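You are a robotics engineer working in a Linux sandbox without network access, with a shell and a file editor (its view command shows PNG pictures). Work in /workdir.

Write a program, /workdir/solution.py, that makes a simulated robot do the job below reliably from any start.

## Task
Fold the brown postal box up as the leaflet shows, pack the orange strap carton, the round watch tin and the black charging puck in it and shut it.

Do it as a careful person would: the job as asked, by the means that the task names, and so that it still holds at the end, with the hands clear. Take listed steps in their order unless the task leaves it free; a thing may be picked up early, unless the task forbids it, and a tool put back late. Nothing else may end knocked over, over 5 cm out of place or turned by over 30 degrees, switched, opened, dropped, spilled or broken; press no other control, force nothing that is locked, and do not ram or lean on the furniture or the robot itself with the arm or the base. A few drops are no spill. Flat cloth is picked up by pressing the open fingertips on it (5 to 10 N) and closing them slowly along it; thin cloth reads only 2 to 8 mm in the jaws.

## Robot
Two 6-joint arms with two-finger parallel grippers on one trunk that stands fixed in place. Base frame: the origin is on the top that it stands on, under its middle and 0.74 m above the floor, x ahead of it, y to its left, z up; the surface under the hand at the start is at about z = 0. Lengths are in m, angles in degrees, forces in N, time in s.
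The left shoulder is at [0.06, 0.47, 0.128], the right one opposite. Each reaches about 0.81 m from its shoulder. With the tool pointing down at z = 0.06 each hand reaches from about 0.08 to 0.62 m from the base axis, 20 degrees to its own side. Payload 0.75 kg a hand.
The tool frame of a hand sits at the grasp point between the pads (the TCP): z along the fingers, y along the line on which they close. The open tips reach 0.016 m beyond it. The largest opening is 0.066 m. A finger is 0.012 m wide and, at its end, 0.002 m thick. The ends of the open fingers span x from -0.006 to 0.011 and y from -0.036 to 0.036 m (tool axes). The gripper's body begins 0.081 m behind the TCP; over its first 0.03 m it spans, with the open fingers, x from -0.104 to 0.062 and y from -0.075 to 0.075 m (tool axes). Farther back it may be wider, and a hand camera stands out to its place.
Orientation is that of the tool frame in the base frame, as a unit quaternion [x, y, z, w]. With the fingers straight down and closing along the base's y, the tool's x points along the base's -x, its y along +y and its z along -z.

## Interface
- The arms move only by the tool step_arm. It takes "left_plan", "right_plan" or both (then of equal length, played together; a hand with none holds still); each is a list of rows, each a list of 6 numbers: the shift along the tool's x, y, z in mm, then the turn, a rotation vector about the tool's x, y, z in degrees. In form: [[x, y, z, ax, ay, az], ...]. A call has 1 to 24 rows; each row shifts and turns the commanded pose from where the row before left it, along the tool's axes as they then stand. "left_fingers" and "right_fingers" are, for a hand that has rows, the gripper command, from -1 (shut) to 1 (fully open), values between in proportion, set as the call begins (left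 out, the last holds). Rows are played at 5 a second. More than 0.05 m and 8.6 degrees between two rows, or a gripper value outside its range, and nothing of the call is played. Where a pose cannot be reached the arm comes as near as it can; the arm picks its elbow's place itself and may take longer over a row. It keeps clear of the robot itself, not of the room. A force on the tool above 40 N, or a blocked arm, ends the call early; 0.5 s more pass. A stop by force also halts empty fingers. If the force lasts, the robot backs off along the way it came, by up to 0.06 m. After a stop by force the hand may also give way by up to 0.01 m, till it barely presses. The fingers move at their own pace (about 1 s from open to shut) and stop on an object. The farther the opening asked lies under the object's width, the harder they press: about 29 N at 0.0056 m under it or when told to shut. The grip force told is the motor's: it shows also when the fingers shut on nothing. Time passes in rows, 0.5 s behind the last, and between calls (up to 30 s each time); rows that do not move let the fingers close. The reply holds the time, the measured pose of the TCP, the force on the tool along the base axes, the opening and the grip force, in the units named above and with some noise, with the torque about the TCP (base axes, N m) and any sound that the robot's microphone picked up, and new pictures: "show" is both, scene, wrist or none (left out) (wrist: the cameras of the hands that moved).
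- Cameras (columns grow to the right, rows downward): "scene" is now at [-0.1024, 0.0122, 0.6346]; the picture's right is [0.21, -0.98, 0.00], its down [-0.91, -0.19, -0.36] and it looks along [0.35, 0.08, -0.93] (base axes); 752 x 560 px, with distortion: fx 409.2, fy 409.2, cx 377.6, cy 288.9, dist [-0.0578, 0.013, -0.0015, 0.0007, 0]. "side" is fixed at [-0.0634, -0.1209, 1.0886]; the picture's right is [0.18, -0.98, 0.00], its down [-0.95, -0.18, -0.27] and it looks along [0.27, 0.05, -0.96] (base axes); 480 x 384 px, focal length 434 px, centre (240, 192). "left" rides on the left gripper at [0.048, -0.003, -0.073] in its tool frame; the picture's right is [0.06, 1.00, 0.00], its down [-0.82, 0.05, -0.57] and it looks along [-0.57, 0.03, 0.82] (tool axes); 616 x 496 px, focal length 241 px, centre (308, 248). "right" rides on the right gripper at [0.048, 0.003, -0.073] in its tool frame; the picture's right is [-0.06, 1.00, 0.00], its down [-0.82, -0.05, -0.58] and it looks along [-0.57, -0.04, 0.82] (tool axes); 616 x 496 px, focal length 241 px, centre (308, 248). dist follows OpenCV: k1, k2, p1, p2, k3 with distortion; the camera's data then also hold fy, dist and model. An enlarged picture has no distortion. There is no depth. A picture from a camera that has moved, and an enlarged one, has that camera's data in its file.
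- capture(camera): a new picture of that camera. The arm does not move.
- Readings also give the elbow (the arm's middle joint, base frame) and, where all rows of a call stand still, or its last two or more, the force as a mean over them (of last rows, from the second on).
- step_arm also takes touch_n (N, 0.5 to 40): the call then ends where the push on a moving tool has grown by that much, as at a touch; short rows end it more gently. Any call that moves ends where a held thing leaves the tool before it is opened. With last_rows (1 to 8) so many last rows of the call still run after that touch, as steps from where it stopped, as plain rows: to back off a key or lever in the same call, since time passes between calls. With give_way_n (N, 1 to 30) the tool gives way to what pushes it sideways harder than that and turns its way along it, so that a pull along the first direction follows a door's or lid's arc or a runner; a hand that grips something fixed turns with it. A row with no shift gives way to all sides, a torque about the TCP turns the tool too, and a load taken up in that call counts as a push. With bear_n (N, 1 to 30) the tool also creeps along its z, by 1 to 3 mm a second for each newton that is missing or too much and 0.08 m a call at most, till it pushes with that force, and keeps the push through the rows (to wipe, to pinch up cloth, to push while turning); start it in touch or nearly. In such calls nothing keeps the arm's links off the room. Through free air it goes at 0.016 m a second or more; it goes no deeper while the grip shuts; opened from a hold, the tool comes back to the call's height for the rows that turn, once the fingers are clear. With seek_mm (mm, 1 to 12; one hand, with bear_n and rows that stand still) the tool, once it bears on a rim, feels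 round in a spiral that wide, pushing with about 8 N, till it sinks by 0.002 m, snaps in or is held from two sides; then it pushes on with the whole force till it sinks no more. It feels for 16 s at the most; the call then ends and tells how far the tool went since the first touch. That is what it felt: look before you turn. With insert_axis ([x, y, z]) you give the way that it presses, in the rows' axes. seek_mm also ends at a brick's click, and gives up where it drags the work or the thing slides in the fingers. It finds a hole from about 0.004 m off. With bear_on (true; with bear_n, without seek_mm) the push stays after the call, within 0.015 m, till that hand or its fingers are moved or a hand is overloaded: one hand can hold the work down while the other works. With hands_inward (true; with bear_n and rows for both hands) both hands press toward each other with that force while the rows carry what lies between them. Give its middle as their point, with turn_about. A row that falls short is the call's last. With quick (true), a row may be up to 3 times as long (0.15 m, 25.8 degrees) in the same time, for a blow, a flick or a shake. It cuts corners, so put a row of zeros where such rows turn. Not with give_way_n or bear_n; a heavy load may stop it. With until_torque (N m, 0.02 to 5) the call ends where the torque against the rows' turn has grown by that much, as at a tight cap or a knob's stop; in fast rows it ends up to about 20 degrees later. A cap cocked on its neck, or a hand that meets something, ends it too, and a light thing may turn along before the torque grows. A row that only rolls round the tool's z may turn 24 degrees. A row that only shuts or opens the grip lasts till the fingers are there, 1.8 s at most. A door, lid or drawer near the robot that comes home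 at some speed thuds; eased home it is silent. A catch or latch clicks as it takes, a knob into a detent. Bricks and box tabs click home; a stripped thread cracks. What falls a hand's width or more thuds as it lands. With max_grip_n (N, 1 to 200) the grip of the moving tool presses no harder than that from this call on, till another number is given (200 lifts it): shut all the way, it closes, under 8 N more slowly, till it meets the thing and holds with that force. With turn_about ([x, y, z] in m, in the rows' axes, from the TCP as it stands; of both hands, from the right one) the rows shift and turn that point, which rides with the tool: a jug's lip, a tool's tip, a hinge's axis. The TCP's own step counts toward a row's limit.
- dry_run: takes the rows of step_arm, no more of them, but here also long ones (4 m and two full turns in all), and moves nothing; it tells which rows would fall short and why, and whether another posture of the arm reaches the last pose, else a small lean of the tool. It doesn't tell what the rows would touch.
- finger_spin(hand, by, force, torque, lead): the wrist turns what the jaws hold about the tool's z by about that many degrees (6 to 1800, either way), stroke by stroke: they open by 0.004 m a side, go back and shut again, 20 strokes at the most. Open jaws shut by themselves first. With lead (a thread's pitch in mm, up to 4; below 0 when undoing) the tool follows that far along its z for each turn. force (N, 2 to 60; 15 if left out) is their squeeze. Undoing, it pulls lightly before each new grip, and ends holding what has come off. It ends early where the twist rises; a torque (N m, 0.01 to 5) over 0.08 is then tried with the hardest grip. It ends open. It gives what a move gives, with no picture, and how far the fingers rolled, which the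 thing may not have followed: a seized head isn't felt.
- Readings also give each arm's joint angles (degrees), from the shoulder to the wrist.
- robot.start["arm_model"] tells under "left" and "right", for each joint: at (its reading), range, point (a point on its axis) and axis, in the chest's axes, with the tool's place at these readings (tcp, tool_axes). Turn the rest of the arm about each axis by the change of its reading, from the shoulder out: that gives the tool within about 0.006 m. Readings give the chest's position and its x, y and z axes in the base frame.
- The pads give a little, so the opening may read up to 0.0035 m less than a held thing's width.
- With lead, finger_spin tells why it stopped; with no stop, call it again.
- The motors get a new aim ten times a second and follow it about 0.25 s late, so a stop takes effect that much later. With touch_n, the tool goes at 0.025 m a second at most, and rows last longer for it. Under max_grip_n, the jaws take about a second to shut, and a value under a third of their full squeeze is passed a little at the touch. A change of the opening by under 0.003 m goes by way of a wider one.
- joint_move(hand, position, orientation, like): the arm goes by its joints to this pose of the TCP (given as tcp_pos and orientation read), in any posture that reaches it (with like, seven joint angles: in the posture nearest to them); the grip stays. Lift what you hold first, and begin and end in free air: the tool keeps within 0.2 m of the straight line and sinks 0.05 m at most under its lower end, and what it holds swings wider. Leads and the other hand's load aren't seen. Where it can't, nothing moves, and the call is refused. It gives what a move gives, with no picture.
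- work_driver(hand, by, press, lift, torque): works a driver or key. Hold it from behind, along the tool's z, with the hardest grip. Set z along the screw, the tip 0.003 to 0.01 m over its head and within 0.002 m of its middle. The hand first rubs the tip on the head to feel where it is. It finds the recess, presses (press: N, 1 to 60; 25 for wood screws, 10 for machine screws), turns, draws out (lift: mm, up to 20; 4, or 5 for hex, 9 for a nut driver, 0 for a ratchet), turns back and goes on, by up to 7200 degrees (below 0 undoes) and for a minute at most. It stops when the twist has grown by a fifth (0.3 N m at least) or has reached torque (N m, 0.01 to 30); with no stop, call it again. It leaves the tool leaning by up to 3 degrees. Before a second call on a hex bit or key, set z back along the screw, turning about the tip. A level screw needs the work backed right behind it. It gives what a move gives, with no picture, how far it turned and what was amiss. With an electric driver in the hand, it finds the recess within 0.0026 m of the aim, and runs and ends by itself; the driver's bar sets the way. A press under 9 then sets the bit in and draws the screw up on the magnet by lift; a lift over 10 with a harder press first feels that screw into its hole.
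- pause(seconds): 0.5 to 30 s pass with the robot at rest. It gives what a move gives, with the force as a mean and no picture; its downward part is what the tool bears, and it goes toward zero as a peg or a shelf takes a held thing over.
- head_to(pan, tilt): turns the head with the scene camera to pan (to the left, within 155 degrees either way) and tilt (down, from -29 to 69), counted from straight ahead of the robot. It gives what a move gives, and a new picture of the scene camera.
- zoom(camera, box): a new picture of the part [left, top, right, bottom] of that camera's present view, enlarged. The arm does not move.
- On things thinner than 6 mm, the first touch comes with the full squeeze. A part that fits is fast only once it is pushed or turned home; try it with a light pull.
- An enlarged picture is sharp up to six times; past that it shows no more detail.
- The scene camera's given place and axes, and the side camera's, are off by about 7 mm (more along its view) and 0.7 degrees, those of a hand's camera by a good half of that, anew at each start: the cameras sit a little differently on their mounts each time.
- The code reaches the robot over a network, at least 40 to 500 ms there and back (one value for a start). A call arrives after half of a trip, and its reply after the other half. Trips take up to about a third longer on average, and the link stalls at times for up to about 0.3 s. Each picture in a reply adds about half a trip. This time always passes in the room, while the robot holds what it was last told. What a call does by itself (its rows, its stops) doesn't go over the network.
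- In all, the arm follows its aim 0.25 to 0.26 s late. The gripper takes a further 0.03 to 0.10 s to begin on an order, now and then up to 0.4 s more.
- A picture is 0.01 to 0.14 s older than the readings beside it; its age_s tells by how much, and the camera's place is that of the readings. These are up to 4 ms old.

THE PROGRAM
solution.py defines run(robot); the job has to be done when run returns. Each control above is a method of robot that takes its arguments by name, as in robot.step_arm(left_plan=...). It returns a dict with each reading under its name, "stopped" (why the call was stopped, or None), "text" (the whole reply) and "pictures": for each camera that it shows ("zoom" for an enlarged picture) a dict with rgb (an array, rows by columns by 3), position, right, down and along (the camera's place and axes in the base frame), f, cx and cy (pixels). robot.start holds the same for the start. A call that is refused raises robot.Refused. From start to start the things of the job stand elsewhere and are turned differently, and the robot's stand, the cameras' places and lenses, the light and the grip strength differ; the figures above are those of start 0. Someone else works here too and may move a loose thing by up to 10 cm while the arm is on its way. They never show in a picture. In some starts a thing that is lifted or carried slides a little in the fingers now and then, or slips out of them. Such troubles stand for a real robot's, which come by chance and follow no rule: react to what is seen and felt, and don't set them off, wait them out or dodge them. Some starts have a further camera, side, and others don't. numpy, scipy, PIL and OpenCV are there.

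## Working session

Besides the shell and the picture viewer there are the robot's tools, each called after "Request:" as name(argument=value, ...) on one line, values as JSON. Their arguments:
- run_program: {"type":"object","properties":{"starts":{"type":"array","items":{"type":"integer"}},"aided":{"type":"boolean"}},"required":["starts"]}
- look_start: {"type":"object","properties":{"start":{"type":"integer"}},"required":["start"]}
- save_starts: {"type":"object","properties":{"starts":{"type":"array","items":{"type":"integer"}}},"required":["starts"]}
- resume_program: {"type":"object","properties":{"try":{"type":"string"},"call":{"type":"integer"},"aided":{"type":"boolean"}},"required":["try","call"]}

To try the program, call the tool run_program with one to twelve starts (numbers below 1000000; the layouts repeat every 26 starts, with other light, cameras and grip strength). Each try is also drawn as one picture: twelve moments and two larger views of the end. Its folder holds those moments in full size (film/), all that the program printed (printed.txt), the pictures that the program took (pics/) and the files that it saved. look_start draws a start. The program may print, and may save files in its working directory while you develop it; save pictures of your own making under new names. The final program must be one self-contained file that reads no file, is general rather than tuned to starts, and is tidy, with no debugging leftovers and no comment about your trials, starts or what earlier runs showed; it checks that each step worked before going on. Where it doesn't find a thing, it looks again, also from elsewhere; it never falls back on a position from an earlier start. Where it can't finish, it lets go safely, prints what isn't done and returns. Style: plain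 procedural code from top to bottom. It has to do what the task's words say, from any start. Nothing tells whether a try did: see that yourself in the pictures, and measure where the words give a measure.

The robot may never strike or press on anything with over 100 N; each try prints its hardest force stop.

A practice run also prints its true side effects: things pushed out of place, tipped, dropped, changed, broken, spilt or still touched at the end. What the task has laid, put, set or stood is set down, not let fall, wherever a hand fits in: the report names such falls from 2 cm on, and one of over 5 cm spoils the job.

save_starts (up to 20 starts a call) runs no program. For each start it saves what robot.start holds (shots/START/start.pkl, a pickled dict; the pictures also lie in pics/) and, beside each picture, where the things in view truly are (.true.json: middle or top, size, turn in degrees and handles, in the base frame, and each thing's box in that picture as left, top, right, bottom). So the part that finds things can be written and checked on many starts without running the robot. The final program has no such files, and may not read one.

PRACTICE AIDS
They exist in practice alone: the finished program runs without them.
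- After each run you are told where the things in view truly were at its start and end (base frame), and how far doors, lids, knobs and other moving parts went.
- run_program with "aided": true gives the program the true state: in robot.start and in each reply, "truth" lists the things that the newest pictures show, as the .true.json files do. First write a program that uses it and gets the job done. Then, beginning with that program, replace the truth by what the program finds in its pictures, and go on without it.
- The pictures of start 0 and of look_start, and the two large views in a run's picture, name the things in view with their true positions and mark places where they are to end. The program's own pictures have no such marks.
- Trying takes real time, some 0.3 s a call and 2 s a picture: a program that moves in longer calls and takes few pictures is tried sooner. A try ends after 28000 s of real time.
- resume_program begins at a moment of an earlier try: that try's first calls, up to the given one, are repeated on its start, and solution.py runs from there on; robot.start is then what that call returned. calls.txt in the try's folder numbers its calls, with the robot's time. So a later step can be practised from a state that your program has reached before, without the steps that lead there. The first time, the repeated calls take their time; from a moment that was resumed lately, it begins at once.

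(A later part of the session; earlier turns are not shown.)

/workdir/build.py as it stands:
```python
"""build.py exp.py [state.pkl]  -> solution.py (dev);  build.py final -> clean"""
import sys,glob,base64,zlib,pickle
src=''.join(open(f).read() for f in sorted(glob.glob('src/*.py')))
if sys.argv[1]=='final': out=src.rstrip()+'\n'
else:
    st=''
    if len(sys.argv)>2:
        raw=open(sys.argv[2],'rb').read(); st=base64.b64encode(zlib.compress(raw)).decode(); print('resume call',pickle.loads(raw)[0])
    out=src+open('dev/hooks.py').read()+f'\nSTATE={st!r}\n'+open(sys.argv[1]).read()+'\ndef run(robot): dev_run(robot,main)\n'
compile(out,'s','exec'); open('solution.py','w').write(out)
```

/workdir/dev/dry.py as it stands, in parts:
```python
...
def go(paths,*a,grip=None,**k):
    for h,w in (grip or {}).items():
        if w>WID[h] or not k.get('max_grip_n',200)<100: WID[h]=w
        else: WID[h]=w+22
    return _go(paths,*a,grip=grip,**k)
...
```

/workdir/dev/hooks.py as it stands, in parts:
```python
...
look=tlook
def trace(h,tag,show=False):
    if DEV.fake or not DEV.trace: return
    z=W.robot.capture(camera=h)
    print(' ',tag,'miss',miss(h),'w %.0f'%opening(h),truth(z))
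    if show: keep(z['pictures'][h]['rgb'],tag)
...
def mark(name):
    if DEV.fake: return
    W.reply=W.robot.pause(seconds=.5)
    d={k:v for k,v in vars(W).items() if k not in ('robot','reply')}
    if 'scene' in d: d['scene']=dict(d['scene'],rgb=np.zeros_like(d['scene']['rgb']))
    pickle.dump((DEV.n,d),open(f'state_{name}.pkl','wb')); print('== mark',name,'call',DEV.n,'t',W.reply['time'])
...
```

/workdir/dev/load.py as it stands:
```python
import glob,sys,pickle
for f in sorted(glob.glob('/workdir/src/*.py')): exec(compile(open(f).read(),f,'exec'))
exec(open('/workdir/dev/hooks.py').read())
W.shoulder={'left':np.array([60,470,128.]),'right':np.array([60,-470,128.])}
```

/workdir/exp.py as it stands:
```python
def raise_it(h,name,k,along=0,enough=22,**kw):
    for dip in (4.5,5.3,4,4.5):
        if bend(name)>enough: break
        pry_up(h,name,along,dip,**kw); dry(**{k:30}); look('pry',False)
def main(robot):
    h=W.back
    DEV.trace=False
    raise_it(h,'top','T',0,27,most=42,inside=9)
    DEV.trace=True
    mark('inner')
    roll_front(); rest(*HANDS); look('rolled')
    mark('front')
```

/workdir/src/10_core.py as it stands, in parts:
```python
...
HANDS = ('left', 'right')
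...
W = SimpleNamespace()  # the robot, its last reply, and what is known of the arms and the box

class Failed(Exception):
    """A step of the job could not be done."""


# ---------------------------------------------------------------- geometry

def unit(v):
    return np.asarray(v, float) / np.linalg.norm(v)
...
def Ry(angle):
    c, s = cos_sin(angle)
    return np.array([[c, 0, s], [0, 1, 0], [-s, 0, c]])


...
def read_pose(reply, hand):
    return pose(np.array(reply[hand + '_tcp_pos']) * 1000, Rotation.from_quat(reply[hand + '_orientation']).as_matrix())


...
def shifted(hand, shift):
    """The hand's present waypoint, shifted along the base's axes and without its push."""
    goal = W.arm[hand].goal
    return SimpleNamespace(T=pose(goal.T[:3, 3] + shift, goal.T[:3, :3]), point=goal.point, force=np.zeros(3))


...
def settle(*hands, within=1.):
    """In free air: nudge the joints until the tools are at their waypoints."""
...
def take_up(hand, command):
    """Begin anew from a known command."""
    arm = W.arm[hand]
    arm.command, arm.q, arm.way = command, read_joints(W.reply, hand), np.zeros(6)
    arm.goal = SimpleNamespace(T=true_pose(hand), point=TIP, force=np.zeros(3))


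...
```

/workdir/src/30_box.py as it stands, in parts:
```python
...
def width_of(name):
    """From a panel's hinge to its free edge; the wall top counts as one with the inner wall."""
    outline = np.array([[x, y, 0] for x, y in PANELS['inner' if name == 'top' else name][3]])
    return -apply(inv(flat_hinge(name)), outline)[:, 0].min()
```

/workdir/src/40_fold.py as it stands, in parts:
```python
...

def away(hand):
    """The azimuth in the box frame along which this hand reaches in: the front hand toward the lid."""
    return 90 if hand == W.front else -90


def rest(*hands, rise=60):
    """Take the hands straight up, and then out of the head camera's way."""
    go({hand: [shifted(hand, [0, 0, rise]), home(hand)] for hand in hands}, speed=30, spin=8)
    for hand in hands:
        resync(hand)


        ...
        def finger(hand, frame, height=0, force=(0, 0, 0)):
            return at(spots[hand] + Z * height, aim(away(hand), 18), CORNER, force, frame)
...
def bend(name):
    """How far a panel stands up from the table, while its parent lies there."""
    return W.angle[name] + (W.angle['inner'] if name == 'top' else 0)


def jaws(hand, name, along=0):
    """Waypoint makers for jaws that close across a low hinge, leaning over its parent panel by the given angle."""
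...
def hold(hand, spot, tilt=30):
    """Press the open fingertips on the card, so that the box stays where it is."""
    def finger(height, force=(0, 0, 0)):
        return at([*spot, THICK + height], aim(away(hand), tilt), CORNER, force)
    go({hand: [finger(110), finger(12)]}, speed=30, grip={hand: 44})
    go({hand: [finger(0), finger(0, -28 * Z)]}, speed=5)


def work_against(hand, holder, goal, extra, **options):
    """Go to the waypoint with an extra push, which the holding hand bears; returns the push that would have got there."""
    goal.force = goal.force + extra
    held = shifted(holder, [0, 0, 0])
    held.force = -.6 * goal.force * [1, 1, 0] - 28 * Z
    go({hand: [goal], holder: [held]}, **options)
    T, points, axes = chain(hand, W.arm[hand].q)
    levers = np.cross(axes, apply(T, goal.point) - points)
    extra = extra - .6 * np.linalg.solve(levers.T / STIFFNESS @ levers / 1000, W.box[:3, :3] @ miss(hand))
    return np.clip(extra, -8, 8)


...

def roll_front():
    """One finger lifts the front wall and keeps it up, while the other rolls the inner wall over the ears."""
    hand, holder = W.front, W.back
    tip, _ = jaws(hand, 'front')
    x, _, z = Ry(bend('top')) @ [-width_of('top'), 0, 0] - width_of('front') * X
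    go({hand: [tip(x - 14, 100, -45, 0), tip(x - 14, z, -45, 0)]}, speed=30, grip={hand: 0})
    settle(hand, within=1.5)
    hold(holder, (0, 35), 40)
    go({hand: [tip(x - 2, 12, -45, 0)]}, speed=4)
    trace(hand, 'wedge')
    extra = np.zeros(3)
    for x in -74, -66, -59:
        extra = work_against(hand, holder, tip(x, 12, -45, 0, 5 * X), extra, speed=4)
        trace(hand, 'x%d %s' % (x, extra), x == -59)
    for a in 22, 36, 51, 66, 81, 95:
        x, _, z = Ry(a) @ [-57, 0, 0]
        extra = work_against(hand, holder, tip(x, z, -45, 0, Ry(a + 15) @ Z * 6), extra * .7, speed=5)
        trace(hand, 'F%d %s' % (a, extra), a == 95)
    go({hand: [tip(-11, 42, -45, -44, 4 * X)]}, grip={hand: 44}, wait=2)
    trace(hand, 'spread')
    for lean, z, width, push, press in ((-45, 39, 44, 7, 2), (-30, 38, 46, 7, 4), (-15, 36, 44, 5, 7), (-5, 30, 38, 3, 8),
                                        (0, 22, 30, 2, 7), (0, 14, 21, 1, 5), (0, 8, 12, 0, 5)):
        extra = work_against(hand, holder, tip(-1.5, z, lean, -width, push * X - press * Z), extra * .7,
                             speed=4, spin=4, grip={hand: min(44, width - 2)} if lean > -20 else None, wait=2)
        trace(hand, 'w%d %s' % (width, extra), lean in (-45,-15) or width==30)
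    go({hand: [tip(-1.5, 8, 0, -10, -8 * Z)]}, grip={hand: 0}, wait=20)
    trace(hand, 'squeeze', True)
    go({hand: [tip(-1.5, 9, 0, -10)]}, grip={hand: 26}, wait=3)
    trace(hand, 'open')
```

```bash
cd /workdir && cat src/20_calib.py && cat runs/034_start0/printed.txt
```

```text
# ---------------------------------------------------------------- cameras

def camera_pose(picture):
    u, _, v = np.linalg.svd(np.stack([picture['right'], picture['down'], picture['along']], 1))
    return pose(np.array(picture['position']) * 1000, u @ v)


def pixels(picture, points):
    """Pixels of points that are given in the camera's frame."""
    depth = np.maximum(points[..., 2], 1)
    x, y = points[..., 0] / depth, points[..., 1] / depth
    if picture.get('dist') is not None:
        k1, k2, p1, p2, k3 = picture['dist']
        r = np.minimum(x * x + y * y, 3)
        gain = 1 + r * (k1 + r * (k2 + r * k3))
        x, y = x * gain + 2 * p1 * x * y + p2 * (r + 2 * x * x), y * gain + p1 * (r + 2 * y * y) + 2 * p2 * x * y
    return np.stack([picture['cx'] + picture['f'] * x, picture['cy'] + picture['f'] * y], -1)


def sample(image, uv):
    return map_coordinates(image, [uv[..., 1], uv[..., 0]], order=1, mode='nearest')


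def in_view(picture, points, margin=5):
    uv, (height, width) = pixels(picture, points), picture['rgb'].shape[:2]
    return (points[..., 2] > 25) & (uv.min(-1) > margin) & (uv[..., 0] < width - margin) & (uv[..., 1] < height - margin)


def edge_normals(picture, T, points, along, outward):
    """Pixels of points on edges, and there the edges' outward normals in the picture."""
    uv = pixels(picture, apply(T, points))
    tangent = pixels(picture, apply(T, points + along * .5)) - uv
    normal = tangent[:, ::-1] * [1, -1] / (np.linalg.norm(tangent, axis=1)[:, None] + 1e-9)
    return uv, normal * np.sign((normal * (pixels(picture, apply(T, points + outward * .5)) - uv)).sum(1))[:, None]


def strongest(steps, slope, allowed, least):
    """For each row of slopes the place of its best peak, and whether there is one."""
    score = slope * allowed * np.exp(-.5 * (steps / steps[-1] / 1.2) ** 2)
    i, k = np.arange(len(score)), np.clip(score.argmax(1), 1, len(steps) - 2)
    before, peak, after = slope[i, k - 1], slope[i, k], slope[i, k + 1]
    place = steps[k] + .25 * (before - after) / np.minimum(before - 2 * peak + after, -1e-6)
    return place, (score[i, k] > least) & (peak >= before) & (peak >= after)


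def top_view(picture, camera, xs, ys, height):
    """The picture laid onto the level plane at that height; rows run along x, columns along y."""
    grid = np.stack([*np.meshgrid(xs, ys, indexing='ij'), np.full((len(xs), len(ys)), height)], -1)
    uv = pixels(picture, apply(inv(camera), grid)).astype(np.float32)
    return cv2.remap(picture['rgb'], uv[..., 0], uv[..., 1], cv2.INTER_LINEAR).astype(np.float32)


# ---------------------------------------------------------------- the flat blank, and calibration on it

HALF_OUTLINE = [
    [(0, -172.3), (30.2, -172.3), (31.7, -175.3), (64, -175.3), (65.5, -172.3), (80.6, -172.3), (84, -126.5), (84, -119.7)],
    [(89.7, -127.9), (122.6, -127.9), (132.6, -108.2), (132.6, -68.3)], [(134.3, -68.3), (134.3, 68.3)],
    [(132.5, 68.3), (132.5, 104.4), (122.5, 124), (89.7, 124)],
    [(88, 128.3), (93, 131.5), (100, 138), (108, 147.5), (115, 158), (121.6, 170.2), (121.6, 230.1), (82, 244.6),
     (82, 252.6), (77, 252.6), (65.1, 291.6), (0, 291.6)]]
SLOT = [(29.3, -67.1), (29.3, -62.4), (66, -62.4), (66, -67.1), (29.3, -67.1)]
FINGER_EDGES = [(8.7, 16), (-1.6, 16), (-6.7, -14)]  # x, z round the end of a finger's inner face
THICK = 3


def points_along(line, gap):
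    """Points on a polyline, away from its corners, and its direction at each."""
    points, along = [], []
    for a, b in zip(np.array(line, float), np.array(line[1:], float)):
        length = np.linalg.norm(b - a)
        count = int(max(1, (length - 3) // gap)) if length >= 7 else 0
        points += [a + (b - a) / length * (1.5 + (k + .5) / count * (length - 3)) for k in range(count)]
        along += [(b - a) / length] * count
    return np.array(points), np.array(along)


def fit_blank(picture, T, reaches):
    """The flat blank's pose in the camera's frame, from the guess T; and the edge points that agree with it."""
    points, along = map(np.vstack, zip(*[points_along(line, 4) for line in HALF_OUTLINE + [SLOT]]))
    points = np.c_[np.vstack([points, points * [-1, 1]]), np.full(2 * len(points), THICK)]
    along = np.c_[np.vstack([along, along * [1, -1]]), np.zeros(len(points))]
    rgb = picture['rgb'].astype(float)
    warmth, light = gaussian_filter(rgb[..., 0] - rgb[..., 2], .6), rgb.mean(2)
    for reach in reaches:
        uv, normal = edge_normals(picture, T, points, along, np.cross(along, Z))
        seen = in_view(picture, apply(T, points))
        if seen.sum() < 30:
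            return T, 0, 0
        steps = np.arange(-reach - 5, reach + 5.1, .5)
        lines = uv[:, None] + normal[:, None] * steps[:, None]
        warm, bright = sample(warmth, lines), sample(light, lines)
        card = max(np.percentile(warm[seen], 80), 1)
        on_card = warm[:, 4:-16] > .6 * card
        no_finger = bright[:, 20:] > .4 * np.percentile(bright[seen], 70)
        place, found = strongest(steps[10:-10], warm[:, 8:-12] - warm[:, 12:-8], on_card & no_finger, .2 * card)
        found &= seen
        hits = (uv + normal * place[:, None])[found]

        def misfit(x):
            across = ((pixels(picture, apply(twist(x) @ T, points[found])) - hits) * normal[found]).sum(1)
            return np.r_[across, x[:3] * .004 * reach, x[3:] * .01 * reach]
        fit = least_squares(misfit, np.zeros(6), loss='cauchy', f_scale=max(.4, reach / 6))
        T = twist(fit.x) @ T
    return T, int((abs(fit.fun[:-6]) < .7).sum()), int(found.sum())


def find_blank(picture):
    """The flat blank's pose in the base frame as the head camera shows it, or None."""
    cell, camera = 4, camera_pose(picture)
    xs, ys = np.arange(-250, 700, cell), np.arange(-560, 560, cell)
    view = top_view(picture, camera, xs, ys, THICK)
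    warmth = np.clip((view[..., 0] - view[..., 2]) / (view.sum(2) + 40), 0, .2)
    half = np.vstack(HALF_OUTLINE)
    outline = np.c_[np.vstack([half, half[::-1] * [-1, 1]]), np.zeros(2 * len(half))]
    best = (-np.inf, None)
    for yaw in range(0, 360, 3):
        shape = np.zeros((161, 161), np.uint8)
        cv2.fillPoly(shape, [np.round((outline @ Rz(yaw).T)[:, 1::-1] / cell + 80).astype(np.int32)], 1)
        rim = cv2.dilate(shape, np.ones((9, 9))) - shape
        score = cv2.matchTemplate(warmth, (shape / shape.sum() - rim / rim.sum()).astype(np.float32), cv2.TM_CCORR)
        i, j = np.unravel_index(score.argmax(), score.shape)
        best = max(best, (score[i, j], flat_pose(xs[i + 80], ys[j + 80], yaw)), key=lambda b: b[0])
    seen, agree, _ = fit_blank(picture, inv(camera) @ best[1], (10, 6, 3, 3))
    return on_table(camera, seen) if agree >= 150 else None


def on_table(camera, seen):
    """A pose seen by the camera, moved along the line of sight onto the table."""
    middle = camera @ seen
    ray = apply(middle, [0, 0, THICK]) - camera[:3, 3]
    x, y, _ = camera[:3, 3] + ray * (THICK - camera[2, 3]) / ray[2]
    return flat_pose(x, y, yaw_of(middle))


def fit_mount(pictures, mount):
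    """Where a hand's camera sits on its tool, from the open fingers' edges in its pictures."""
    line, along = points_along(FINGER_EDGES, 1.5)
    points = np.array([[x, s * OPEN / 2, z] for s in (-1, 1) for x, z in line])
    along = np.array([[x, 0, z] for s in (-1, 1) for x, z in along])
    inward = np.array([[0, -s, 0] for s in (-1, 1) for _ in line])
    picture, light = pictures[0], gaussian_filter(np.mean([p['rgb'].mean(2) for p in pictures], 0), .6)
    shift = np.zeros(6)
    for reach in (30, 15, 8, 4, 3):
        uv, normal = edge_normals(picture, inv(mount @ twist(shift)), points, along, inward)
        steps = np.arange(-reach - 5, reach + 5.1, .5)
        bright = sample(light, uv[:, None] + normal[:, None] * steps[:, None])
        dark = bright[:, 4:-16] < .5 * np.percentile(bright, 90)
        place, found = strongest(steps[10:-10], bright[:, 12:-8] - bright[:, 8:-12], dark, 12)
        hits = (uv + normal * place[:, None])[found]

        def misfit(x):
            across = ((pixels(picture, apply(inv(mount @ twist(x)), points[found])) - hits) * normal[found]).sum(1)
            return np.r_[across, x[:3] * .02, x[3:] * 1.5]
        shift = least_squares(misfit, shift, loss='soft_l1', f_scale=.4).x
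    return mount @ twist(shift)


def fit_arms(views, box):
    """The joints' offsets, the cameras' turn about the fingertips and the blank's pose that explain the views."""
    def mount(hand, x):
        return pose(TIP) @ twist(np.r_[x[6:9], x[9:12]]) @ pose(-TIP) @ W.arm[hand].mount

    def misfit(x):
        errors, own = [], {hand: x[3 + 12 * i:15 + 12 * i] for i, hand in enumerate(HANDS)}
        for hand, q, seen in views:
            by_joints = forward(hand, q + own[hand][:6])
            by_camera = box @ flat_pose(*x[:3]) @ inv(seen) @ inv(mount(hand, own[hand]))
            errors.append(np.r_[apply(by_joints, TIP) - apply(by_camera, TIP),
                                4 * rotvec(by_joints[:3, :3] @ by_camera[:3, :3].T)])
        prior = [1, 1, 1, .3, .3, .3, 3, 3, 3, 2, 2, 2]
        return np.r_[np.ravel(errors), x[:3] * [.1, .1, 1], x[3:] * np.tile(prior, 2)]
    fit = least_squares(misfit, np.zeros(27), loss='soft_l1', f_scale=1)
    for i, hand in enumerate(HANDS):
        own = fit.x[3 + 12 * i:15 + 12 * i]
        W.arm[hand].offset, W.arm[hand].mount = own[:6], mount(hand, own)
        W.arm[hand].goal.T = forward(hand, W.arm[hand].q + own[:6])
    return box @ flat_pose(*fit.x[:3]), np.sqrt(np.mean(fit.fun[:-27] ** 2))


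def look_for_blank():
    """Find the flat blank with the head camera, turning the head if need be; leaves the head looking ahead."""
    for pan in (0, 0, 25, -25):
        W.reply = W.robot.head_to(pan=pan, tilt=68)
        box = find_blank(W.reply['pictures']['scene'])
        if box is not None:
            if pan:
                W.reply = W.robot.head_to(pan=0, tilt=68)
            return box
    raise Failed('the flat box was not found')


def calibrate():
    """Both hands look at the flat blank from several poses; that fixes the arms' and the cameras' errors."""
    looks = [(190, 120, 150, 60, 10, 0), (150, 110, 100, 100, 25, 45), (200, 100, 80, 75, 40, 0),
             (210, 120, 100, 60, 25, -45), (170, 130, 120, 110, 5, -30), (180, 90, 70, 85, 20, 10)]
    for _ in range(3):
        W.box = look_for_blank()
        middle = apply(W.box, [0, 40, 0])[1]
        views, pictures = [], {hand: [] for hand in HANDS}
        for x, y, z, azimuth, tilt, roll in looks:
            go({hand: [at([x, middle + s * y, z], aim(-s * azimuth, tilt, s * roll), frame=np.eye(4))]
                for hand, s in zip(HANDS, (1, -1))}, speed=30, spin=7, grip={hand: OPEN for hand in HANDS}, wait=1)
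            for hand in HANDS:
                picture = W.robot.capture(camera=hand)['pictures'][hand]
                pictures[hand].append(picture)
                W.arm[hand].mount = inv(read_pose(W.reply, hand)) @ camera_pose(picture)
                guess = inv(true_pose(hand) @ W.arm[hand].mount) @ W.box
                seen, agree, found = fit_blank(picture, guess, (40, 30, 20, 12, 6, 3, 3))
                if agree > max(70, .8 * found):
                    views.append((hand, read_joints(W.reply, hand), seen))
        go({hand: [shifted(hand, [0, 0, 50]), home(hand)] for hand in HANDS}, speed=35, spin=7)
        for hand in HANDS:
            W.arm[hand].mount = fit_mount(pictures[hand], W.arm[hand].mount)
        picture = W.robot.capture(camera='scene')['pictures']['scene']
        seen, agree, _ = fit_blank(picture, inv(camera_pose(picture)) @ W.box, (6, 3, 3))
        moved = np.linalg.norm(on_table(camera_pose(picture), seen) - W.box)
        if min(sum(view[0] == hand for view in views) for hand in HANDS) < 4 or agree < 150 or moved > 5:
            continue
        W.box, error = fit_arms(views, W.box)
        if error < 1.2:
            W.scene, W.head = picture, W.box @ inv(seen)
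            return
    raise Failed('the arms could not be calibrated on the flat box')

LOOK pry 368.8 box 183,-97,178 moved -0,11,-0 L=80 R=80 I=18 
LOOK pry 405.2 box 182,-115,178 moved 0,18,-0 L=80 R=80 Lf=86 
LOOK pry 432.9 box 181,-123,178 moved 1,8,-0 L=80 R=80 Lf=86 
LOOK pry 455.9 box 181,-130,178 moved -0,7,-0 L=80 R=80 Lf=86 
== mark inner call 282 t 458.0
  wedge miss [-0.6 -1.6 -1.4] w 0 dbox 0,-1,-0 L=80 R=80 Lf=86 Rf=86 Rb=-1 T=1 I=51
  x-74 [-0.1  3.2  0.7] miss [2.1 3.7 2.6] w 0 dbox 0,-1,-0 L=80 R=80 Lf=86 Rf=86 Rb=-1 T=2 I=57
  x-66 [-0.3  4.7  1.3] miss [0.5 1.3 0.8] w 0 dbox 0,-1,-0 L=80 R=80 Lf=86 Rf=86 Rb=-1 F=2 T=2 I=61
  x-59 [-0.3  3.5  1.5] miss [-0.6 -1.9 -2.1] w 0 dbox 0,-1,-0 L=80 R=80 Lf=86 Rf=86 Rb=-1 F=2 T=3 I=63
  F22 [ 0.3 -1.5 -1.4] miss [-1.8 -1.9  0.8] w 0 dbox 0,-1,-0 L=80 R=80 Lf=86 Rf=86 Rb=-1 F=16 T=6 I=75
  F36 [-0.4  1.5 -2.4] miss [-1.6  4.5  7.1] w 0 dbox 0,-1,-0 L=80 R=80 Lf=86 Rf=86 Rb=-1 F=38 T=7 I=75
  F51 [-0.4  1.1 -3.4] miss [-1.4  2.1  4.8] w 0 dbox 0,-1,-0 L=80 R=80 Lf=86 Rf=86 Rb=-1 F=51 T=5 I=64
  F66 [-0.5  1.9 -2.8] miss [-0.8  1.7  2.7] w 0 dbox 0,-1,-0 L=80 R=80 Lf=86 Rf=86 Rb=-1 F=63 T=5 I=68
  F81 [-0.8  3.2 -1.9] miss [-0.7  1.8  2.4] w 0 dbox 0,-1,-0 L=80 R=80 Lf=87 Rf=87 Rb=-1 F=78 T=5 I=68
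  F95 [-0.7  3.2 -1.5] miss [-0.4  1.1  1.7] w 0 dbox 0,-1,-0 L=80 R=80 Lf=91 Rf=91 Rb=-1 F=91 T=5 I=68
  spread miss [-0.5  7.4 16.6] w 43 dbox 0,-1,-0 L=80 R=80 Lf=87 Rf=87 Rb=-1 F=80 T=6 I=73
  w44 [-0.2  4.1 -6. ] miss [-0.1  9.2 17.6] w 42 dbox 0,-1,-0 L=80 R=80 Lf=92 Rf=92 Rb=-1 F=91 T=9 I=83
  w46 [ 0.1  3.6 -8. ] miss [-0.2  9.3 17.4] w 42 dbox 0,-1,-0 L=80 R=80 Lf=95 Rf=95 Rb=-1 F=91 T=9 I=86
  w44 [ 0.5  1.5 -8. ] miss [-0.2  7.4 19.1] w 41 dbox 0,-1,-0 L=80 R=80 Lf=91 Rf=89 Rb=-1 F=89 T=9 I=92
  w38 [ 0.7  0.3 -8. ] miss [-0.4  8.5 24.4] w 35 dbox 0,-1,-0 L=80 R=80 Lf=90 Rf=90 Rb=-1 F=90 T=10 I=96
  w30 [ 1.1 -1.1 -8. ] miss [-0.4 10.2 32.1] w 28 dbox 0,-1,-0 L=81 R=81 Lf=92 Rf=92 Rb=-1 F=91 T=12 I=96
  w21 [ 1.5 -2.9 -8. ] miss [-1.  12.4 38.4] w 19 dbox 0,-1,-0 L=82 R=82 Lf=92 Rf=92 Rb=-1 F=91 T=17 I=97
  w12 [ 1.7 -3.  -8. ] miss [-1.  15.9 41.2] w 9 dbox 0,-1,-0 L=82 R=82 Lf=92 Rf=92 Rb=-1 F=91 T=21 I=100
  squeeze miss [ 0.2 13.9 22. ] w 0 dbox 0,-1,-0 L=86 R=86 Lf=90 Rf=90 Rb=-1 F=89 T=40 I=114
ost recent call last):
  File "solution.py", line 841, in dev_run
    main(robot)
    ~~~~^^^^^^^
  File "solution.py", line 869, in main
    roll_front(); rest(*HANDS); look('rolled')
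    ~~~~~~~~~~^^
  File "solution.py", line 747, in roll_front
    go({hand: [tip(-1.5, 9, 0, -10)]}, grip={hand: 26}, wait=3)
    ~~^^^^^^^^^^^^^^^^^^^^^^^^^^^^^^^^^^^^^^^^^^^^^^^^^^^^^^^^^
  File "solution.py", line 224, in go
    play({hand: plan + [[0.] * 6] * wait for hand, plan in rows.items()}, grip, **options)
    ~~~~^^^^^^^^^^^^^^^^^^^^^^^^^^^^^^^^^^^^^^^^^^^^^^^^^^^^^^^^^^^^^^^^^^^^^^^^^^^^^^^^^^
  File "solution.py", line 232, in play
    raise Failed('the arm was stopped: ' + W.reply['stopped'])
<run_path>.Failed: the arm was stopped: stopped in row 2 (right hand): the force on the tool passed its limit at 40 N (the readings are from after the stop); the commanded pose is now the measured one
```

View /workdir/runs/034_start0/sheet.jpg

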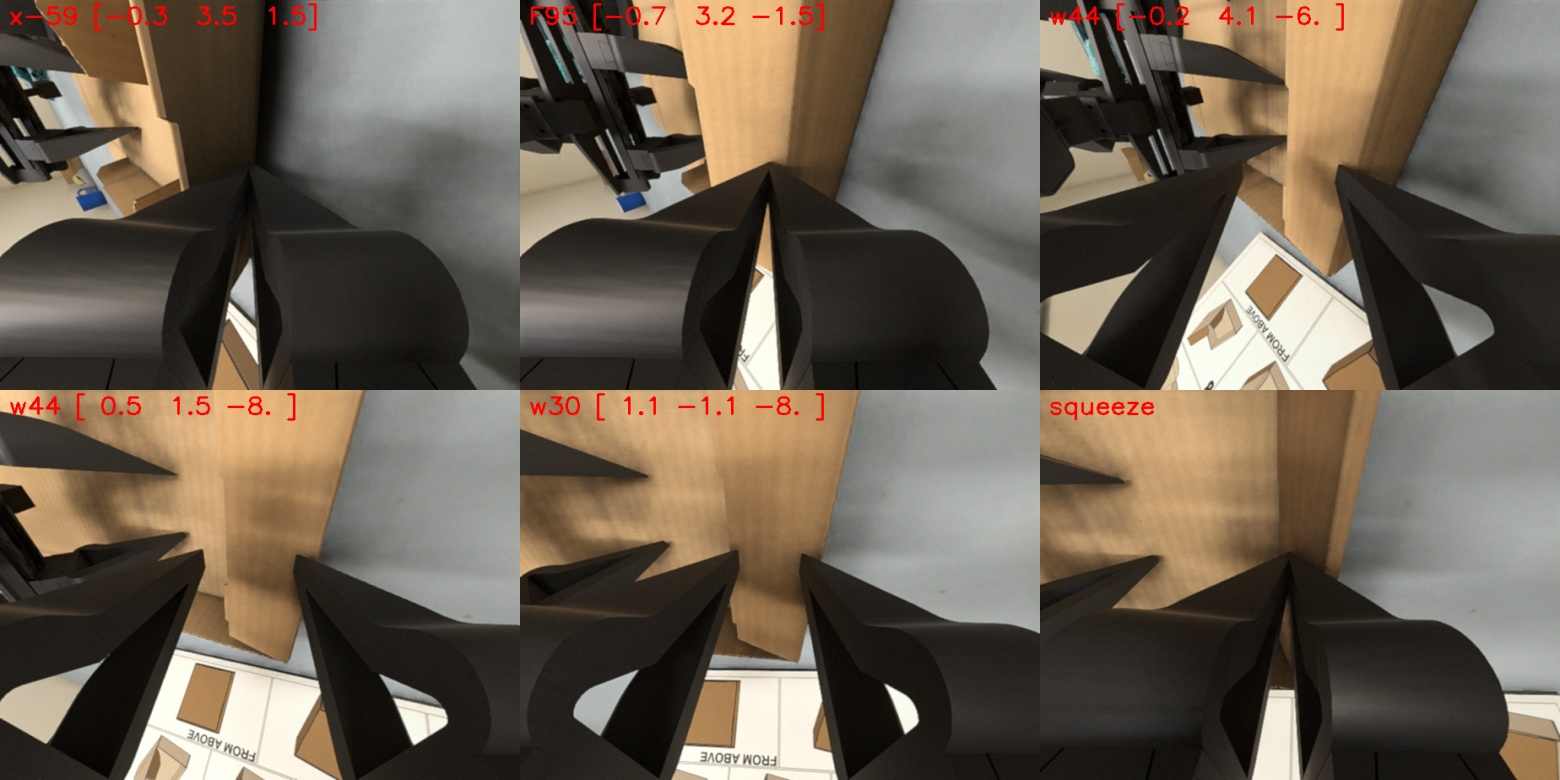

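View /workdir/start0/pics/000_scene.png

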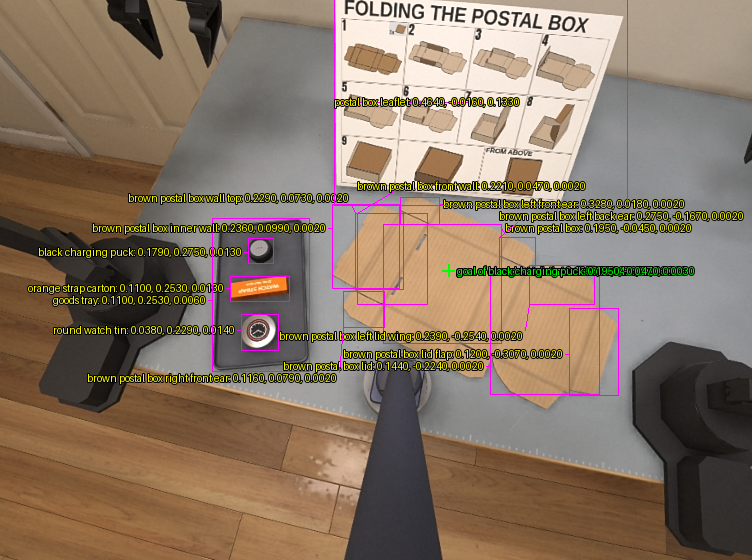

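```bash
cd /workdir && python3 - <<'E'
import re
s=open('src/40_fold.py').read()
i=s.index('def roll_front')
s=s[:i]+'''def roll_front():
    """The shut fingertips lift the front wall; then the jaws go astride it and squeeze the inner wall over the ears."""
    hand, holder = W.front, W.back
    tip, _ = jaws(hand, 'front')
    x, _, z = Ry(bend('top')) @ [-width_of('top'), 0, 0] - width_of('front') * X
    go({hand: [tip(x - 14, 100, -45, 0), tip(x - 14, z, -45, 0)]}, speed=30, grip={hand: 0})
    settle(hand, within=1.5)
    hold(holder, (0, 35), 40)
    go({hand: [tip(x - 2, 12, -45, 0)]}, speed=4)
    trace(hand, 'wedge')
    extra = np.zeros(3)
    for x in -74, -66, -59:
        extra = work_against(hand, holder, tip(x, 12, -45, 0, 5 * X), extra, speed=4)
    for a in 22, 36, 51, 66, 81, 95:
        x, _, z = Ry(a) @ [-57, 0, 0]
        extra = work_against(hand, holder, tip(x, z, -45, 0, Ry(a + 15) @ Z * 6), extra * .7, speed=5)
    trace(hand, 'F%d %s' % (a, extra), a == 95)
    for x, z, lean in (8, 58, -20), (10, 58, 4):
        extra = work_against(hand, holder, tip(x, z, lean, 0, 3 * X - 4 * Z), extra * .7, speed=4)
        trace(hand, 'lean%d %s' % (lean, extra), lean == 4)
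    go({hand: [tip(38, 56, 4, 56, 2 * X - 6 * Z)]}, speed=8, grip={hand: 56}, wait=3)
    trace(hand, 'spread', True)
    extra = np.zeros(3)
    for x, z, width in (39, 43, 54), (37, 33, 42), (31, 24, 33), (23, 17, 24), (14, 12, 14):
        extra = work_against(hand, holder, tip(x, z, 0, width, -7 * Z), extra * .7, speed=4, grip={hand: width - 1}, wait=2)
        trace(hand, 'w%d %s' % (width, extra), width in (54, 33, 14))
    go({hand: [tip(8.3, 8, 0, 10, -6 * Z)]}, grip={hand: 0}, wait=20)
    trace(hand, 'squeeze', True)
    go({hand: [tip(8.3, 9, 0, 10)]}, grip={hand: 26}, wait=3)
    trace(hand, 'open', True)
'''
s=s.replace("go({hand: [finger(0), finger(0, -28 * Z)]}, speed=5)","go({hand: [finger(0), finger(0, -HOLD * Z)]}, speed=5)").replace("[1, 1, 0] - 28 * Z","[1, 1, 0] - HOLD * Z")
s=s.replace("def away(hand):","HOLD = 23  # N with which one hand keeps the box in place\n\n\ndef away(hand):")
open('src/40_fold.py','w').write(s)
open('exp.py','w').write('''def main(robot):
    roll_front(); rest(*HANDS); look('rolled')
    mark('front')
''')
E
python3 dev/dry.py runs/033_start0/state_inner.pkl; python3 build.py exp.py runs/033_start0/state_inner.pkl; cat dev/dry.py
```

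```text
r hold:114 < roll_front:159 < main:2 {'jump': -16} [60, 1, 143, 89, 17, -111]
l work_against:123 < roll_front:170 < main:2 {'jump': -23, 'hands': 14} [-76, 40, 59, 0, 83, -74]
l roll_front:172 < main:2 {'hands': 9} [-76, 40, 59, 0, 83, -74]
l work_against:123 < roll_front:176 < main:2 {'hands': 12} [-75, 39, 70, -1, 69, -73]
r rest:14 < main:2 {'jump': -15} [23, -32, 116, -2, 96, -20]
time 54.59999999999999
resume call 240
"""python3 dev/dry.py state.pkl : run exp.py's main with a fake robot; report limits and clearances per source line"""
exec(open('/workdir/dev/load.py').read())
import inspect
from scipy.spatial import cKDTree
DEV.fake=True
n,d=pickle.load(open(sys.argv[1],'rb')); vars(W).update(d)
for h in HANDS: W.arm[h].bias[:]=0
def boxpts(x,y,z,g=8):
    ax=[np.linspace(a,b,max(2,int((b-a)/g)+1)) for a,b in (x,y,z)]; P=np.stack(np.meshgrid(*ax,indexing='ij'),-1); m=np.ones(P.shape[:3],bool); m[1:-1,1:-1,1:-1]=False; return P[m]
FIX=np.vstack([boxpts((-35,35),(-55,55),(-111,-78)),boxpts((-35,35),(-42,42),(-200,-111)),boxpts((35,62),(-18,18),(-95,-65)),boxpts((-104,-61),(-21,21),(-125,-85)),boxpts((-61,-35),(-15,15),(-125,-100))])
def fingers(w):
    return np.vstack([boxpts((-1.6-.17*d,8.7+.17*d),sorted((s*w/2,s*(w/2+2+.4*d))),(16-d,16-d+.01),5) for d in np.arange(0,95,5) for s in (-1,1)])
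WID={h:66 for h in HANDS}; LOG={}
def cloud(h):
    a=W.arm[h]; T,p,_=chain(h,a.q+a.offset); f=apply(T,fingers(WID[h])); b=apply(T,FIX)
    return f,b,p
def panel_pts():
    out=[]
    for k,(_,_,_,o) in PANELS.items():
        o=np.array(o); g=np.stack(np.meshgrid(np.arange(o[:,0].min(),o[:,0].max()+1,6),np.arange(o[:,1].min(),o[:,1].max()+1,6)),-1).reshape(-1,2)
        g=np.array([p for p in g if cv2.pointPolygonTest(o.astype(np.float32),tuple(map(float,p)),True)>-1]); 
        out.append((k,np.c_[g,np.full(len(g),1.5)]))
    return out
PP=panel_pts()
_nr=next_row; CNT=[0]
def next_row(h,goal):
    q0=W.arm[h].q.copy(); r=_nr(h,goal); a=W.arm[h]; CNT[0]+=1
    fr=[f for f in inspect.stack(0)[1:12] if f.function not in ('go','<dictcomp>','<listcomp>','settle','<module>')]
    key=(h,' < '.join('%s:%d'%(f.function,f.lineno) for f in fr[:3]))
    f,b,p=cloud(h); o=[x for x in HANDS if x!=h][0]; f2,b2,p2=cloud(o); al=np.vstack([f,b])
    lo=np.array([-175,-104,2,-175,-105,-175]);hi=np.array([175,70,178,175,126,175])
    card=np.vstack([apply(W.box@folded(k,W.angle),g) for k,g in PP])
    v=dict(lim=np.minimum(a.q-lo,hi-a.q).min(),sing=abs(a.q[4]),jump=-abs(a.q-q0).max()/r[1],ik=-np.linalg.norm(forward(h,a.q+a.offset)[:3,3]-goal.T[:3,3]),table=b[:,2].min(),
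      hands=cKDTree(np.vstack([f2,b2])).query(al[::2])[0].min(),leaf=((312+al[:,2]*.577-al[:,0])*.866)[abs(al[:,1])<330].min(initial=999),
      post=(np.hypot(al[:,0]+al[:,2]*.16,al[:,1])-35).min(),trunk=np.linalg.norm(al+goal.force*[2.5,2.5,1]-[0,0,57],axis=1).min()-65,tray=(al[:,2]-24)[al[:,1]>150].min(initial=999),card=cKDTree(card).query(b)[0].min(),base=min((np.hypot(*(al[al[:,2]<150][:,:2]-W.shoulder[x][:2]).T)-75).min(initial=999) for x in HANDS))
    L=LOG.setdefault(key,dict(v))
    for k in v: L[k]=min(L[k],v[k])
    L['q']=a.q.copy()
    return r
class Fake:
    class Refused(Exception): pass
    t=0
    def rep(s):
        r={'stopped':None,'time':round(s.t,1),'text':''}
        for h in HANDS:
            q=W.arm[h].q; T=forward(h,q); sg=-1 if h=='left' else 1
            r.update({h+'_tcp_pos':T[:3,3]/1000,h+'_orientation':Rotation.from_matrix(T[:3,:3]).as_quat(),h+'_joint angles':[sg*q[0],q[1],0,q[2],sg*q[3],q[4],sg*q[5]],h+'_width':WID[h]/1000,h+'_wrist_force':np.zeros(3),h+'_finger_force':0})
        return r
    def step_arm(s,**k): s.t+=.8+.2*len(k.get('left_plan') or k['right_plan']); return s.rep()
    def joint_move(s,**k): s.t+=.8; return s.rep()
    def pause(s,seconds): s.t+=seconds; return s.rep()
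_go=go
def go(paths,*a,grip=None,**k):
    for h,w in (grip or {}).items():
        if w>WID[h] or not k.get('max_grip_n',200)<100: WID[h]=w
        else: WID[h]=w+22
    return _go(paths,*a,grip=grip,**k)
W.robot=Fake(); W.reply=W.robot.rep()
exec(compile(open(sys.argv[2] if len(sys.argv)>2 else '/workdir/exp.py').read(),'exp','exec'))
try: main(W.robot)
except Exception: print(traceback.format_exc()[-700:])
TH=dict(lim=6,sing=12,jump=-14,ik=-.5,table=12,hands=18,leaf=10,post=6,card=8,base=25,trunk=8,tray=10)
for (h,k),L in LOG.items():
    bad={a:round(float(L[a])) for a in TH if L[a]<TH[a]}
    if bad: print(h[0],k,bad,L['q'].round().astype(int).tolist())
print('time',W.robot.t)
```

```bash
cd /workdir && sed -i 's/hold(holder, (0, 35), 40)/hold(holder, (0, 55), 35)/' src/40_fold.py && python3 dev/dry.py runs/033_start0/state_inner.pkl; python3 build.py exp.py runs/033_start0/state_inner.pkl
```

```text
l work_against:123 < roll_front:170 < main:2 {'jump': -23} [-76, 40, 59, 0, 83, -74]
l roll_front:172 < main:2 {'hands': 11} [-76, 40, 59, 0, 83, -74]
l work_against:123 < roll_front:176 < main:2 {'hands': 15} [-75, 39, 70, -1, 69, -73]
time 54.59999999999999
resume call 240
```

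Request:
resume_program(try="033_start0", call=240, aided=true)

```text
start 0: the program ran to its end; ended at 443 s after 29 calls; force stops 0; side effects: post box is still touched; post box front is still touched; post box inner is still touched; picture: runs/035_start0/film.png
truly, at the start (base frame, m): brown postal box middle [0.195, -0.045, 0.002], turned 164.0 degrees; orange strap carton middle [0.11, 0.253, 0.013], turned 111.0 degrees; brown postal box inside top [0.195, -0.047, 0.003], turned 164.0 degrees; round watch tin middle [0.038, 0.229, 0.014], turned 108.0 degrees; black charging puck middle [0.179, 0.275, 0.013], turned 108.0 degrees; brown postal box left lid wing middle [0.239, -0.254, 0.002], turned to 0.0 degrees (shut 90.0, open 0.0); goods tray middle [0.11, 0.253, 0.006], turned 108.0 degrees; brown postal box lid flap middle [0.12, -0.307, 0.002], turned to 0.0 degrees (shut 90.0, open 0.0); brown postal box left back ear middle [0.275, -0.167, 0.002], turned to 0.0 degrees (shut 90.0, open 0.0); brown postal box inner wall middle [0.236, 0.099, 0.002], turned to 0.0 degrees (shut 90.0, open 0.0); brown postal box lid middle [0.144, -0.224, 0.002], turned to 0.0 degrees (shut 90.0, open 0.0); brown postal box wall top middle [0.229, 0.073, 0.002], turned to -0.0 degrees (shut 90.0, open 0.0); brown postal box front wall middle [0.221, 0.047, 0.002], turned to -0.0 degrees (shut 90.0, open 0.0); brown postal box left front ear middle [0.328, 0.018, 0.002], turned to -0.0 degrees (shut 90.0, open 0.0); brown postal box right front ear middle [0.116, 0.079, 0.002], turned to -0.0 degrees (shut 90.0, open 0.0); postal box leaflet middle [0.464, -0.016, 0.133], turned -83.0 degrees
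truly, at the end (base frame, m): brown postal box middle [0.188, -0.098, 0.002], turned 178.0 degrees; orange strap carton middle [0.11, 0.253, 0.013], turned 111.0 degrees; brown postal box inside top [0.188, -0.1, 0.003], turned 178.0 degrees; round watch tin middle [0.038, 0.229, 0.014], turned 108.0 degrees; black charging puck middle [0.179, 0.275, 0.013], turned 108.0 degrees; brown postal box inner wall middle [0.19, -0.033, 0.035], turned to 142.5 degrees (shut 90.0, open 0.0); brown postal box front wall middle [0.19, -0.024, 0.026], turned to 83.4 degrees (shut 90.0, open 0.0); brown postal box wall top middle [0.191, -0.021, 0.053], turned to 14.4 degrees (shut 90.0, open 0.0); brown postal box back wall middle [0.185, -0.194, 0.002], turned to 0.2 degrees (shut 90.0, open 0.0); brown postal box left front ear middle [0.272, -0.057, 0.03], turned to 147.9 degrees (shut 90.0, open 0.0); brown postal box right front ear middle [0.107, -0.052, 0.03], turned to 147.8 degrees (shut 90.0, open 0.0); brown postal box right back ear middle [0.088, -0.19, 0.023], turned to -1.0 degrees (shut 90.0, open 0.0); brown postal box left back ear middle [0.282, -0.196, 0.023], turned to -0.9 degrees (shut 90.0, open 0.0); brown postal box right side middle [0.091, -0.095, 0.023], turned to 64.0 degrees (shut 90.0, open 0.0); brown postal box left side middle [0.285, -0.101, 0.023], turned to 64.2 degrees (shut 90.0, open 0.0); brown postal box lid middle [0.182, -0.284, 0.002], turned to -0.3 degrees (shut 90.0, open 0.0)
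truly, parts that move: brown postal box left lid wing turns from 90 (shut) to 0 (open) degrees: 0 at the start, 0 to 0.8 on the way, 0.8 at the end; brown postal box lid flap turns from 90 (shut) to 0 (open) degrees: 0 at the start, 0 to 0.5 on the way, 0.5 at the end; brown postal box left back ear turns from 90 (shut) to 0 (open) degrees: 0 at the start, -1 to 0 on the way, -0.9 at the end; brown postal box inner wall turns from 90 (shut) to 0 (open) degrees: 0 at the start, -0.2 to 142.5 on the way, 142.5 at the end; brown postal box lid turns from 90 (shut) to 0 (open) degrees: 0 at the start, -0.3 to 0 on the way, -0.3 at the end; brown postal box wall top turns from 90 (shut) to 0 (open) degrees: -0 at the start, -0.4 to 17.5 on the way, 14.4 at the end; brown postal box front wall turns from 90 (shut) to 0 (open) degrees: -0 at the start, -0.2 to 108.4 on the way, 83.4 at the end; brown postal box left front ear turns from 90 (shut) to 0 (open) degrees: -0 at the start, -0 to 159.3 on the way, 147.9 at the end
  wedge miss [-0.5 -0.5  0.6] w 0 dbox 0,0,-0 L=80 R=80 Lf=86 Rf=86 Rb=-1 T=1 I=37
  F95 [ 0.2 -1.3 -1.4] miss [ 0.1 -1.4  0.2] w 0 dbox 0,0,-0 L=79 R=80 Lf=108 Rf=108 Rb=-1 F=93 T=4 I=39
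  lean-20 [ 0.2 -2.1 -1.2] miss [-0.5 -1.7 -0.9] w 0 dbox 0,0,-0 L=77 R=79 Lf=123 Rf=130 Rb=-1 F=96 T=6 I=39
  lean4 [ 0.2 -1.8 -0.6] miss [-0.4 -0.8 -0.9] w 0 dbox 0,0,-0 L=73 R=77 Lf=128 Rf=142 Rb=-1 F=98 T=6 I=39
  spread miss [-1.9 -2.9 -2.3] w 55 dbox 0,0,-0 L=66 R=66 Lf=148 Rf=148 Rb=-1 F=106 T=12 I=62
  w54 [ 0.2 -2.1 -3.8] miss [-2.1  0.6  8.3] w 53 dbox 0,0,-0 L=65 R=65 Lf=153 Rf=153 Rb=-1 F=108 T=12 I=65
  w42 [ 0.4 -3.9 -8. ] miss [-2.2  3.5 15.8] w 40 dbox 0,0,-0 L=66 R=66 Lf=159 Rf=159 Rb=-1 F=108 T=16 I=67
  w33 [-0.1 -1.7 -2.9] miss [-0.7 -1.7 -6. ] w 32 dbox 0,0,-0 L=64 R=64 Lf=154 Rf=154 Rb=-1 F=86 T=18 I=126
   ~~~~^^^^^^^
  File "solution.py", line 864, in main
    roll_front(); rest(*HANDS); look('rolled')
    ~~~~~~~~~~^^
  File "solution.py", line 747, in roll_front
    extra = work_against(hand, holder, tip(x, z, 0, width, -7 * Z), extra * .7, speed=4, grip={hand: width - 1}, wait=2)
  File "solution.py", line 694, in work_against
    go({hand: [goal], holder: [held]}, **options)
    ~~^^^^^^^^^^^^^^^^^^^^^^^^^^^^^^^^^^^^^^^^^^^
  File "solution.py", line 224, in go
    play({hand: plan + [[0.] * 6] * wait for hand, plan in rows.items()}, grip, **options)
    ~~~~^^^^^^^^^^^^^^^^^^^^^^^^^^^^^^^^^^^^^^^^^^^^^^^^^^^^^^^^^^^^^^^^^^^^^^^^^^^^^^^^^^
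  File "solution.py", line 232, in play
    raise Failed('the arm was stopped: ' + W.reply['stopped'])
<run_path>.Failed: the arm was stopped: stopped in row 4 (left hand): the held thing left the tool; the commanded pose is now the measured one
```

```bash
cd /workdir && python3 - <<'E'
s=open('src/10_core.py').read()
s=s.replace('''class Failed(Exception):
    """A step of the job could not be done."""
''','''class Failed(Exception):
    """A step of the job could not be done."""


class Stopped(Failed):
    """The robot ended a move early."""
''')
s=s.replace('''            raise Failed('the arm was stopped: ' + W.reply['stopped'])
''','''            for hand in rows:
                take_up(hand, read_pose(W.reply, hand))
            raise Stopped('the arm was ' + W.reply['stopped'])
''')
open('src/10_core.py','w').write(s)
s=open('src/40_fold.py').read()
i=s.index('def roll_front')
s=s[:i]+'''def squeeze(hand, goal, width, **options):
    """Move while the jaws close on card that gives way, which the robot may take for a lost grip."""
    for _ in range(3):
        try:
            return go({hand: [goal]}, grip={hand: width}, **options)
        except Stopped as stop:
            print(stop)
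            if 'held thing' not in str(stop):
                raise


def roll_front():
    """The shut fingertips lift the front wall; then the jaws go astride it and squeeze the inner wall over the ears."""
    hand, holder = W.front, W.back
    tip, _ = jaws(hand, 'front')
    bent = bend('top')
    x, _, z = Ry(bent) @ [-width_of('top'), 0, 0] - width_of('front') * X
    go({hand: [tip(x - 14, 100, -45, 0), tip(x - 14, z, -45, 0)]}, speed=30, grip={hand: 0})
    settle(hand, within=1.5)
    hold(holder, (0, 60), 35)
    go({hand: [tip(x - 2, 12, -45, 0)]}, speed=4)
    extra = np.zeros(3)
    for x in -74, -66, -59:
        extra = work_against(hand, holder, tip(x, 12, -45, 0, 5 * X), extra, speed=4)
    for wall, inner, radius, width in ((20, bent, 3, 0), (35, bent, 3, 0), (50, bent, 10, 0), (65, bent, 22, 8), (77, bent, 31, 20),
                                       (86, bent + 6, 35, 32), (88, 65, 36, 44), (88, 80, 37, 54), (88, 95, 38, 54), (88, 112, 38, 50)):
        x, _, z = Ry(wall) @ (Ry(inner) @ [-radius, 0, -2] - 55 * X)
        lean = np.clip(wall + inner - 125, -45, 0)
        extra = work_against(hand, holder, tip(x, z, lean, width, Ry(wall + inner) @ Z * 6), extra * .7, speed=6, grip={hand: width})
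        if wall > 60: trace(hand, 'F%d,%d %s' % (wall, inner, extra), inner in (80, 112))
    go({holder: [shifted(holder, [0, 0, 5])]}, speed=5)
    rest(holder)
    for x, z, width in (35, 30, 38), (29, 21, 29), (21, 14, 20), (14, 11, 12):
        squeeze(hand, tip(x, z, 0, width + 1, -10 * Z), width, speed=4, wait=3)
        trace(hand, 'w%d' % (width), True)
    squeeze(hand, tip(8.3, 8, 0, 10, -6 * Z), 0, wait=20)
    trace(hand, 'squeeze', True)
    go({hand: [tip(8.3, 9, 0, 10)]}, grip={hand: 26}, wait=3)
    trace(hand, 'open', True)
'''
open('src/40_fold.py','w').write(s)
E
python3 dev/dry.py runs/033_start0/state_inner.pkl; python3 build.py exp.py runs/033_start0/state_inner.pkl
```

```text
r rest:14 < roll_front:183 < main:2 {'jump': -21} [23, -32, 116, -2, 96, -20]
time 58.59999999999998
resume call 240
```

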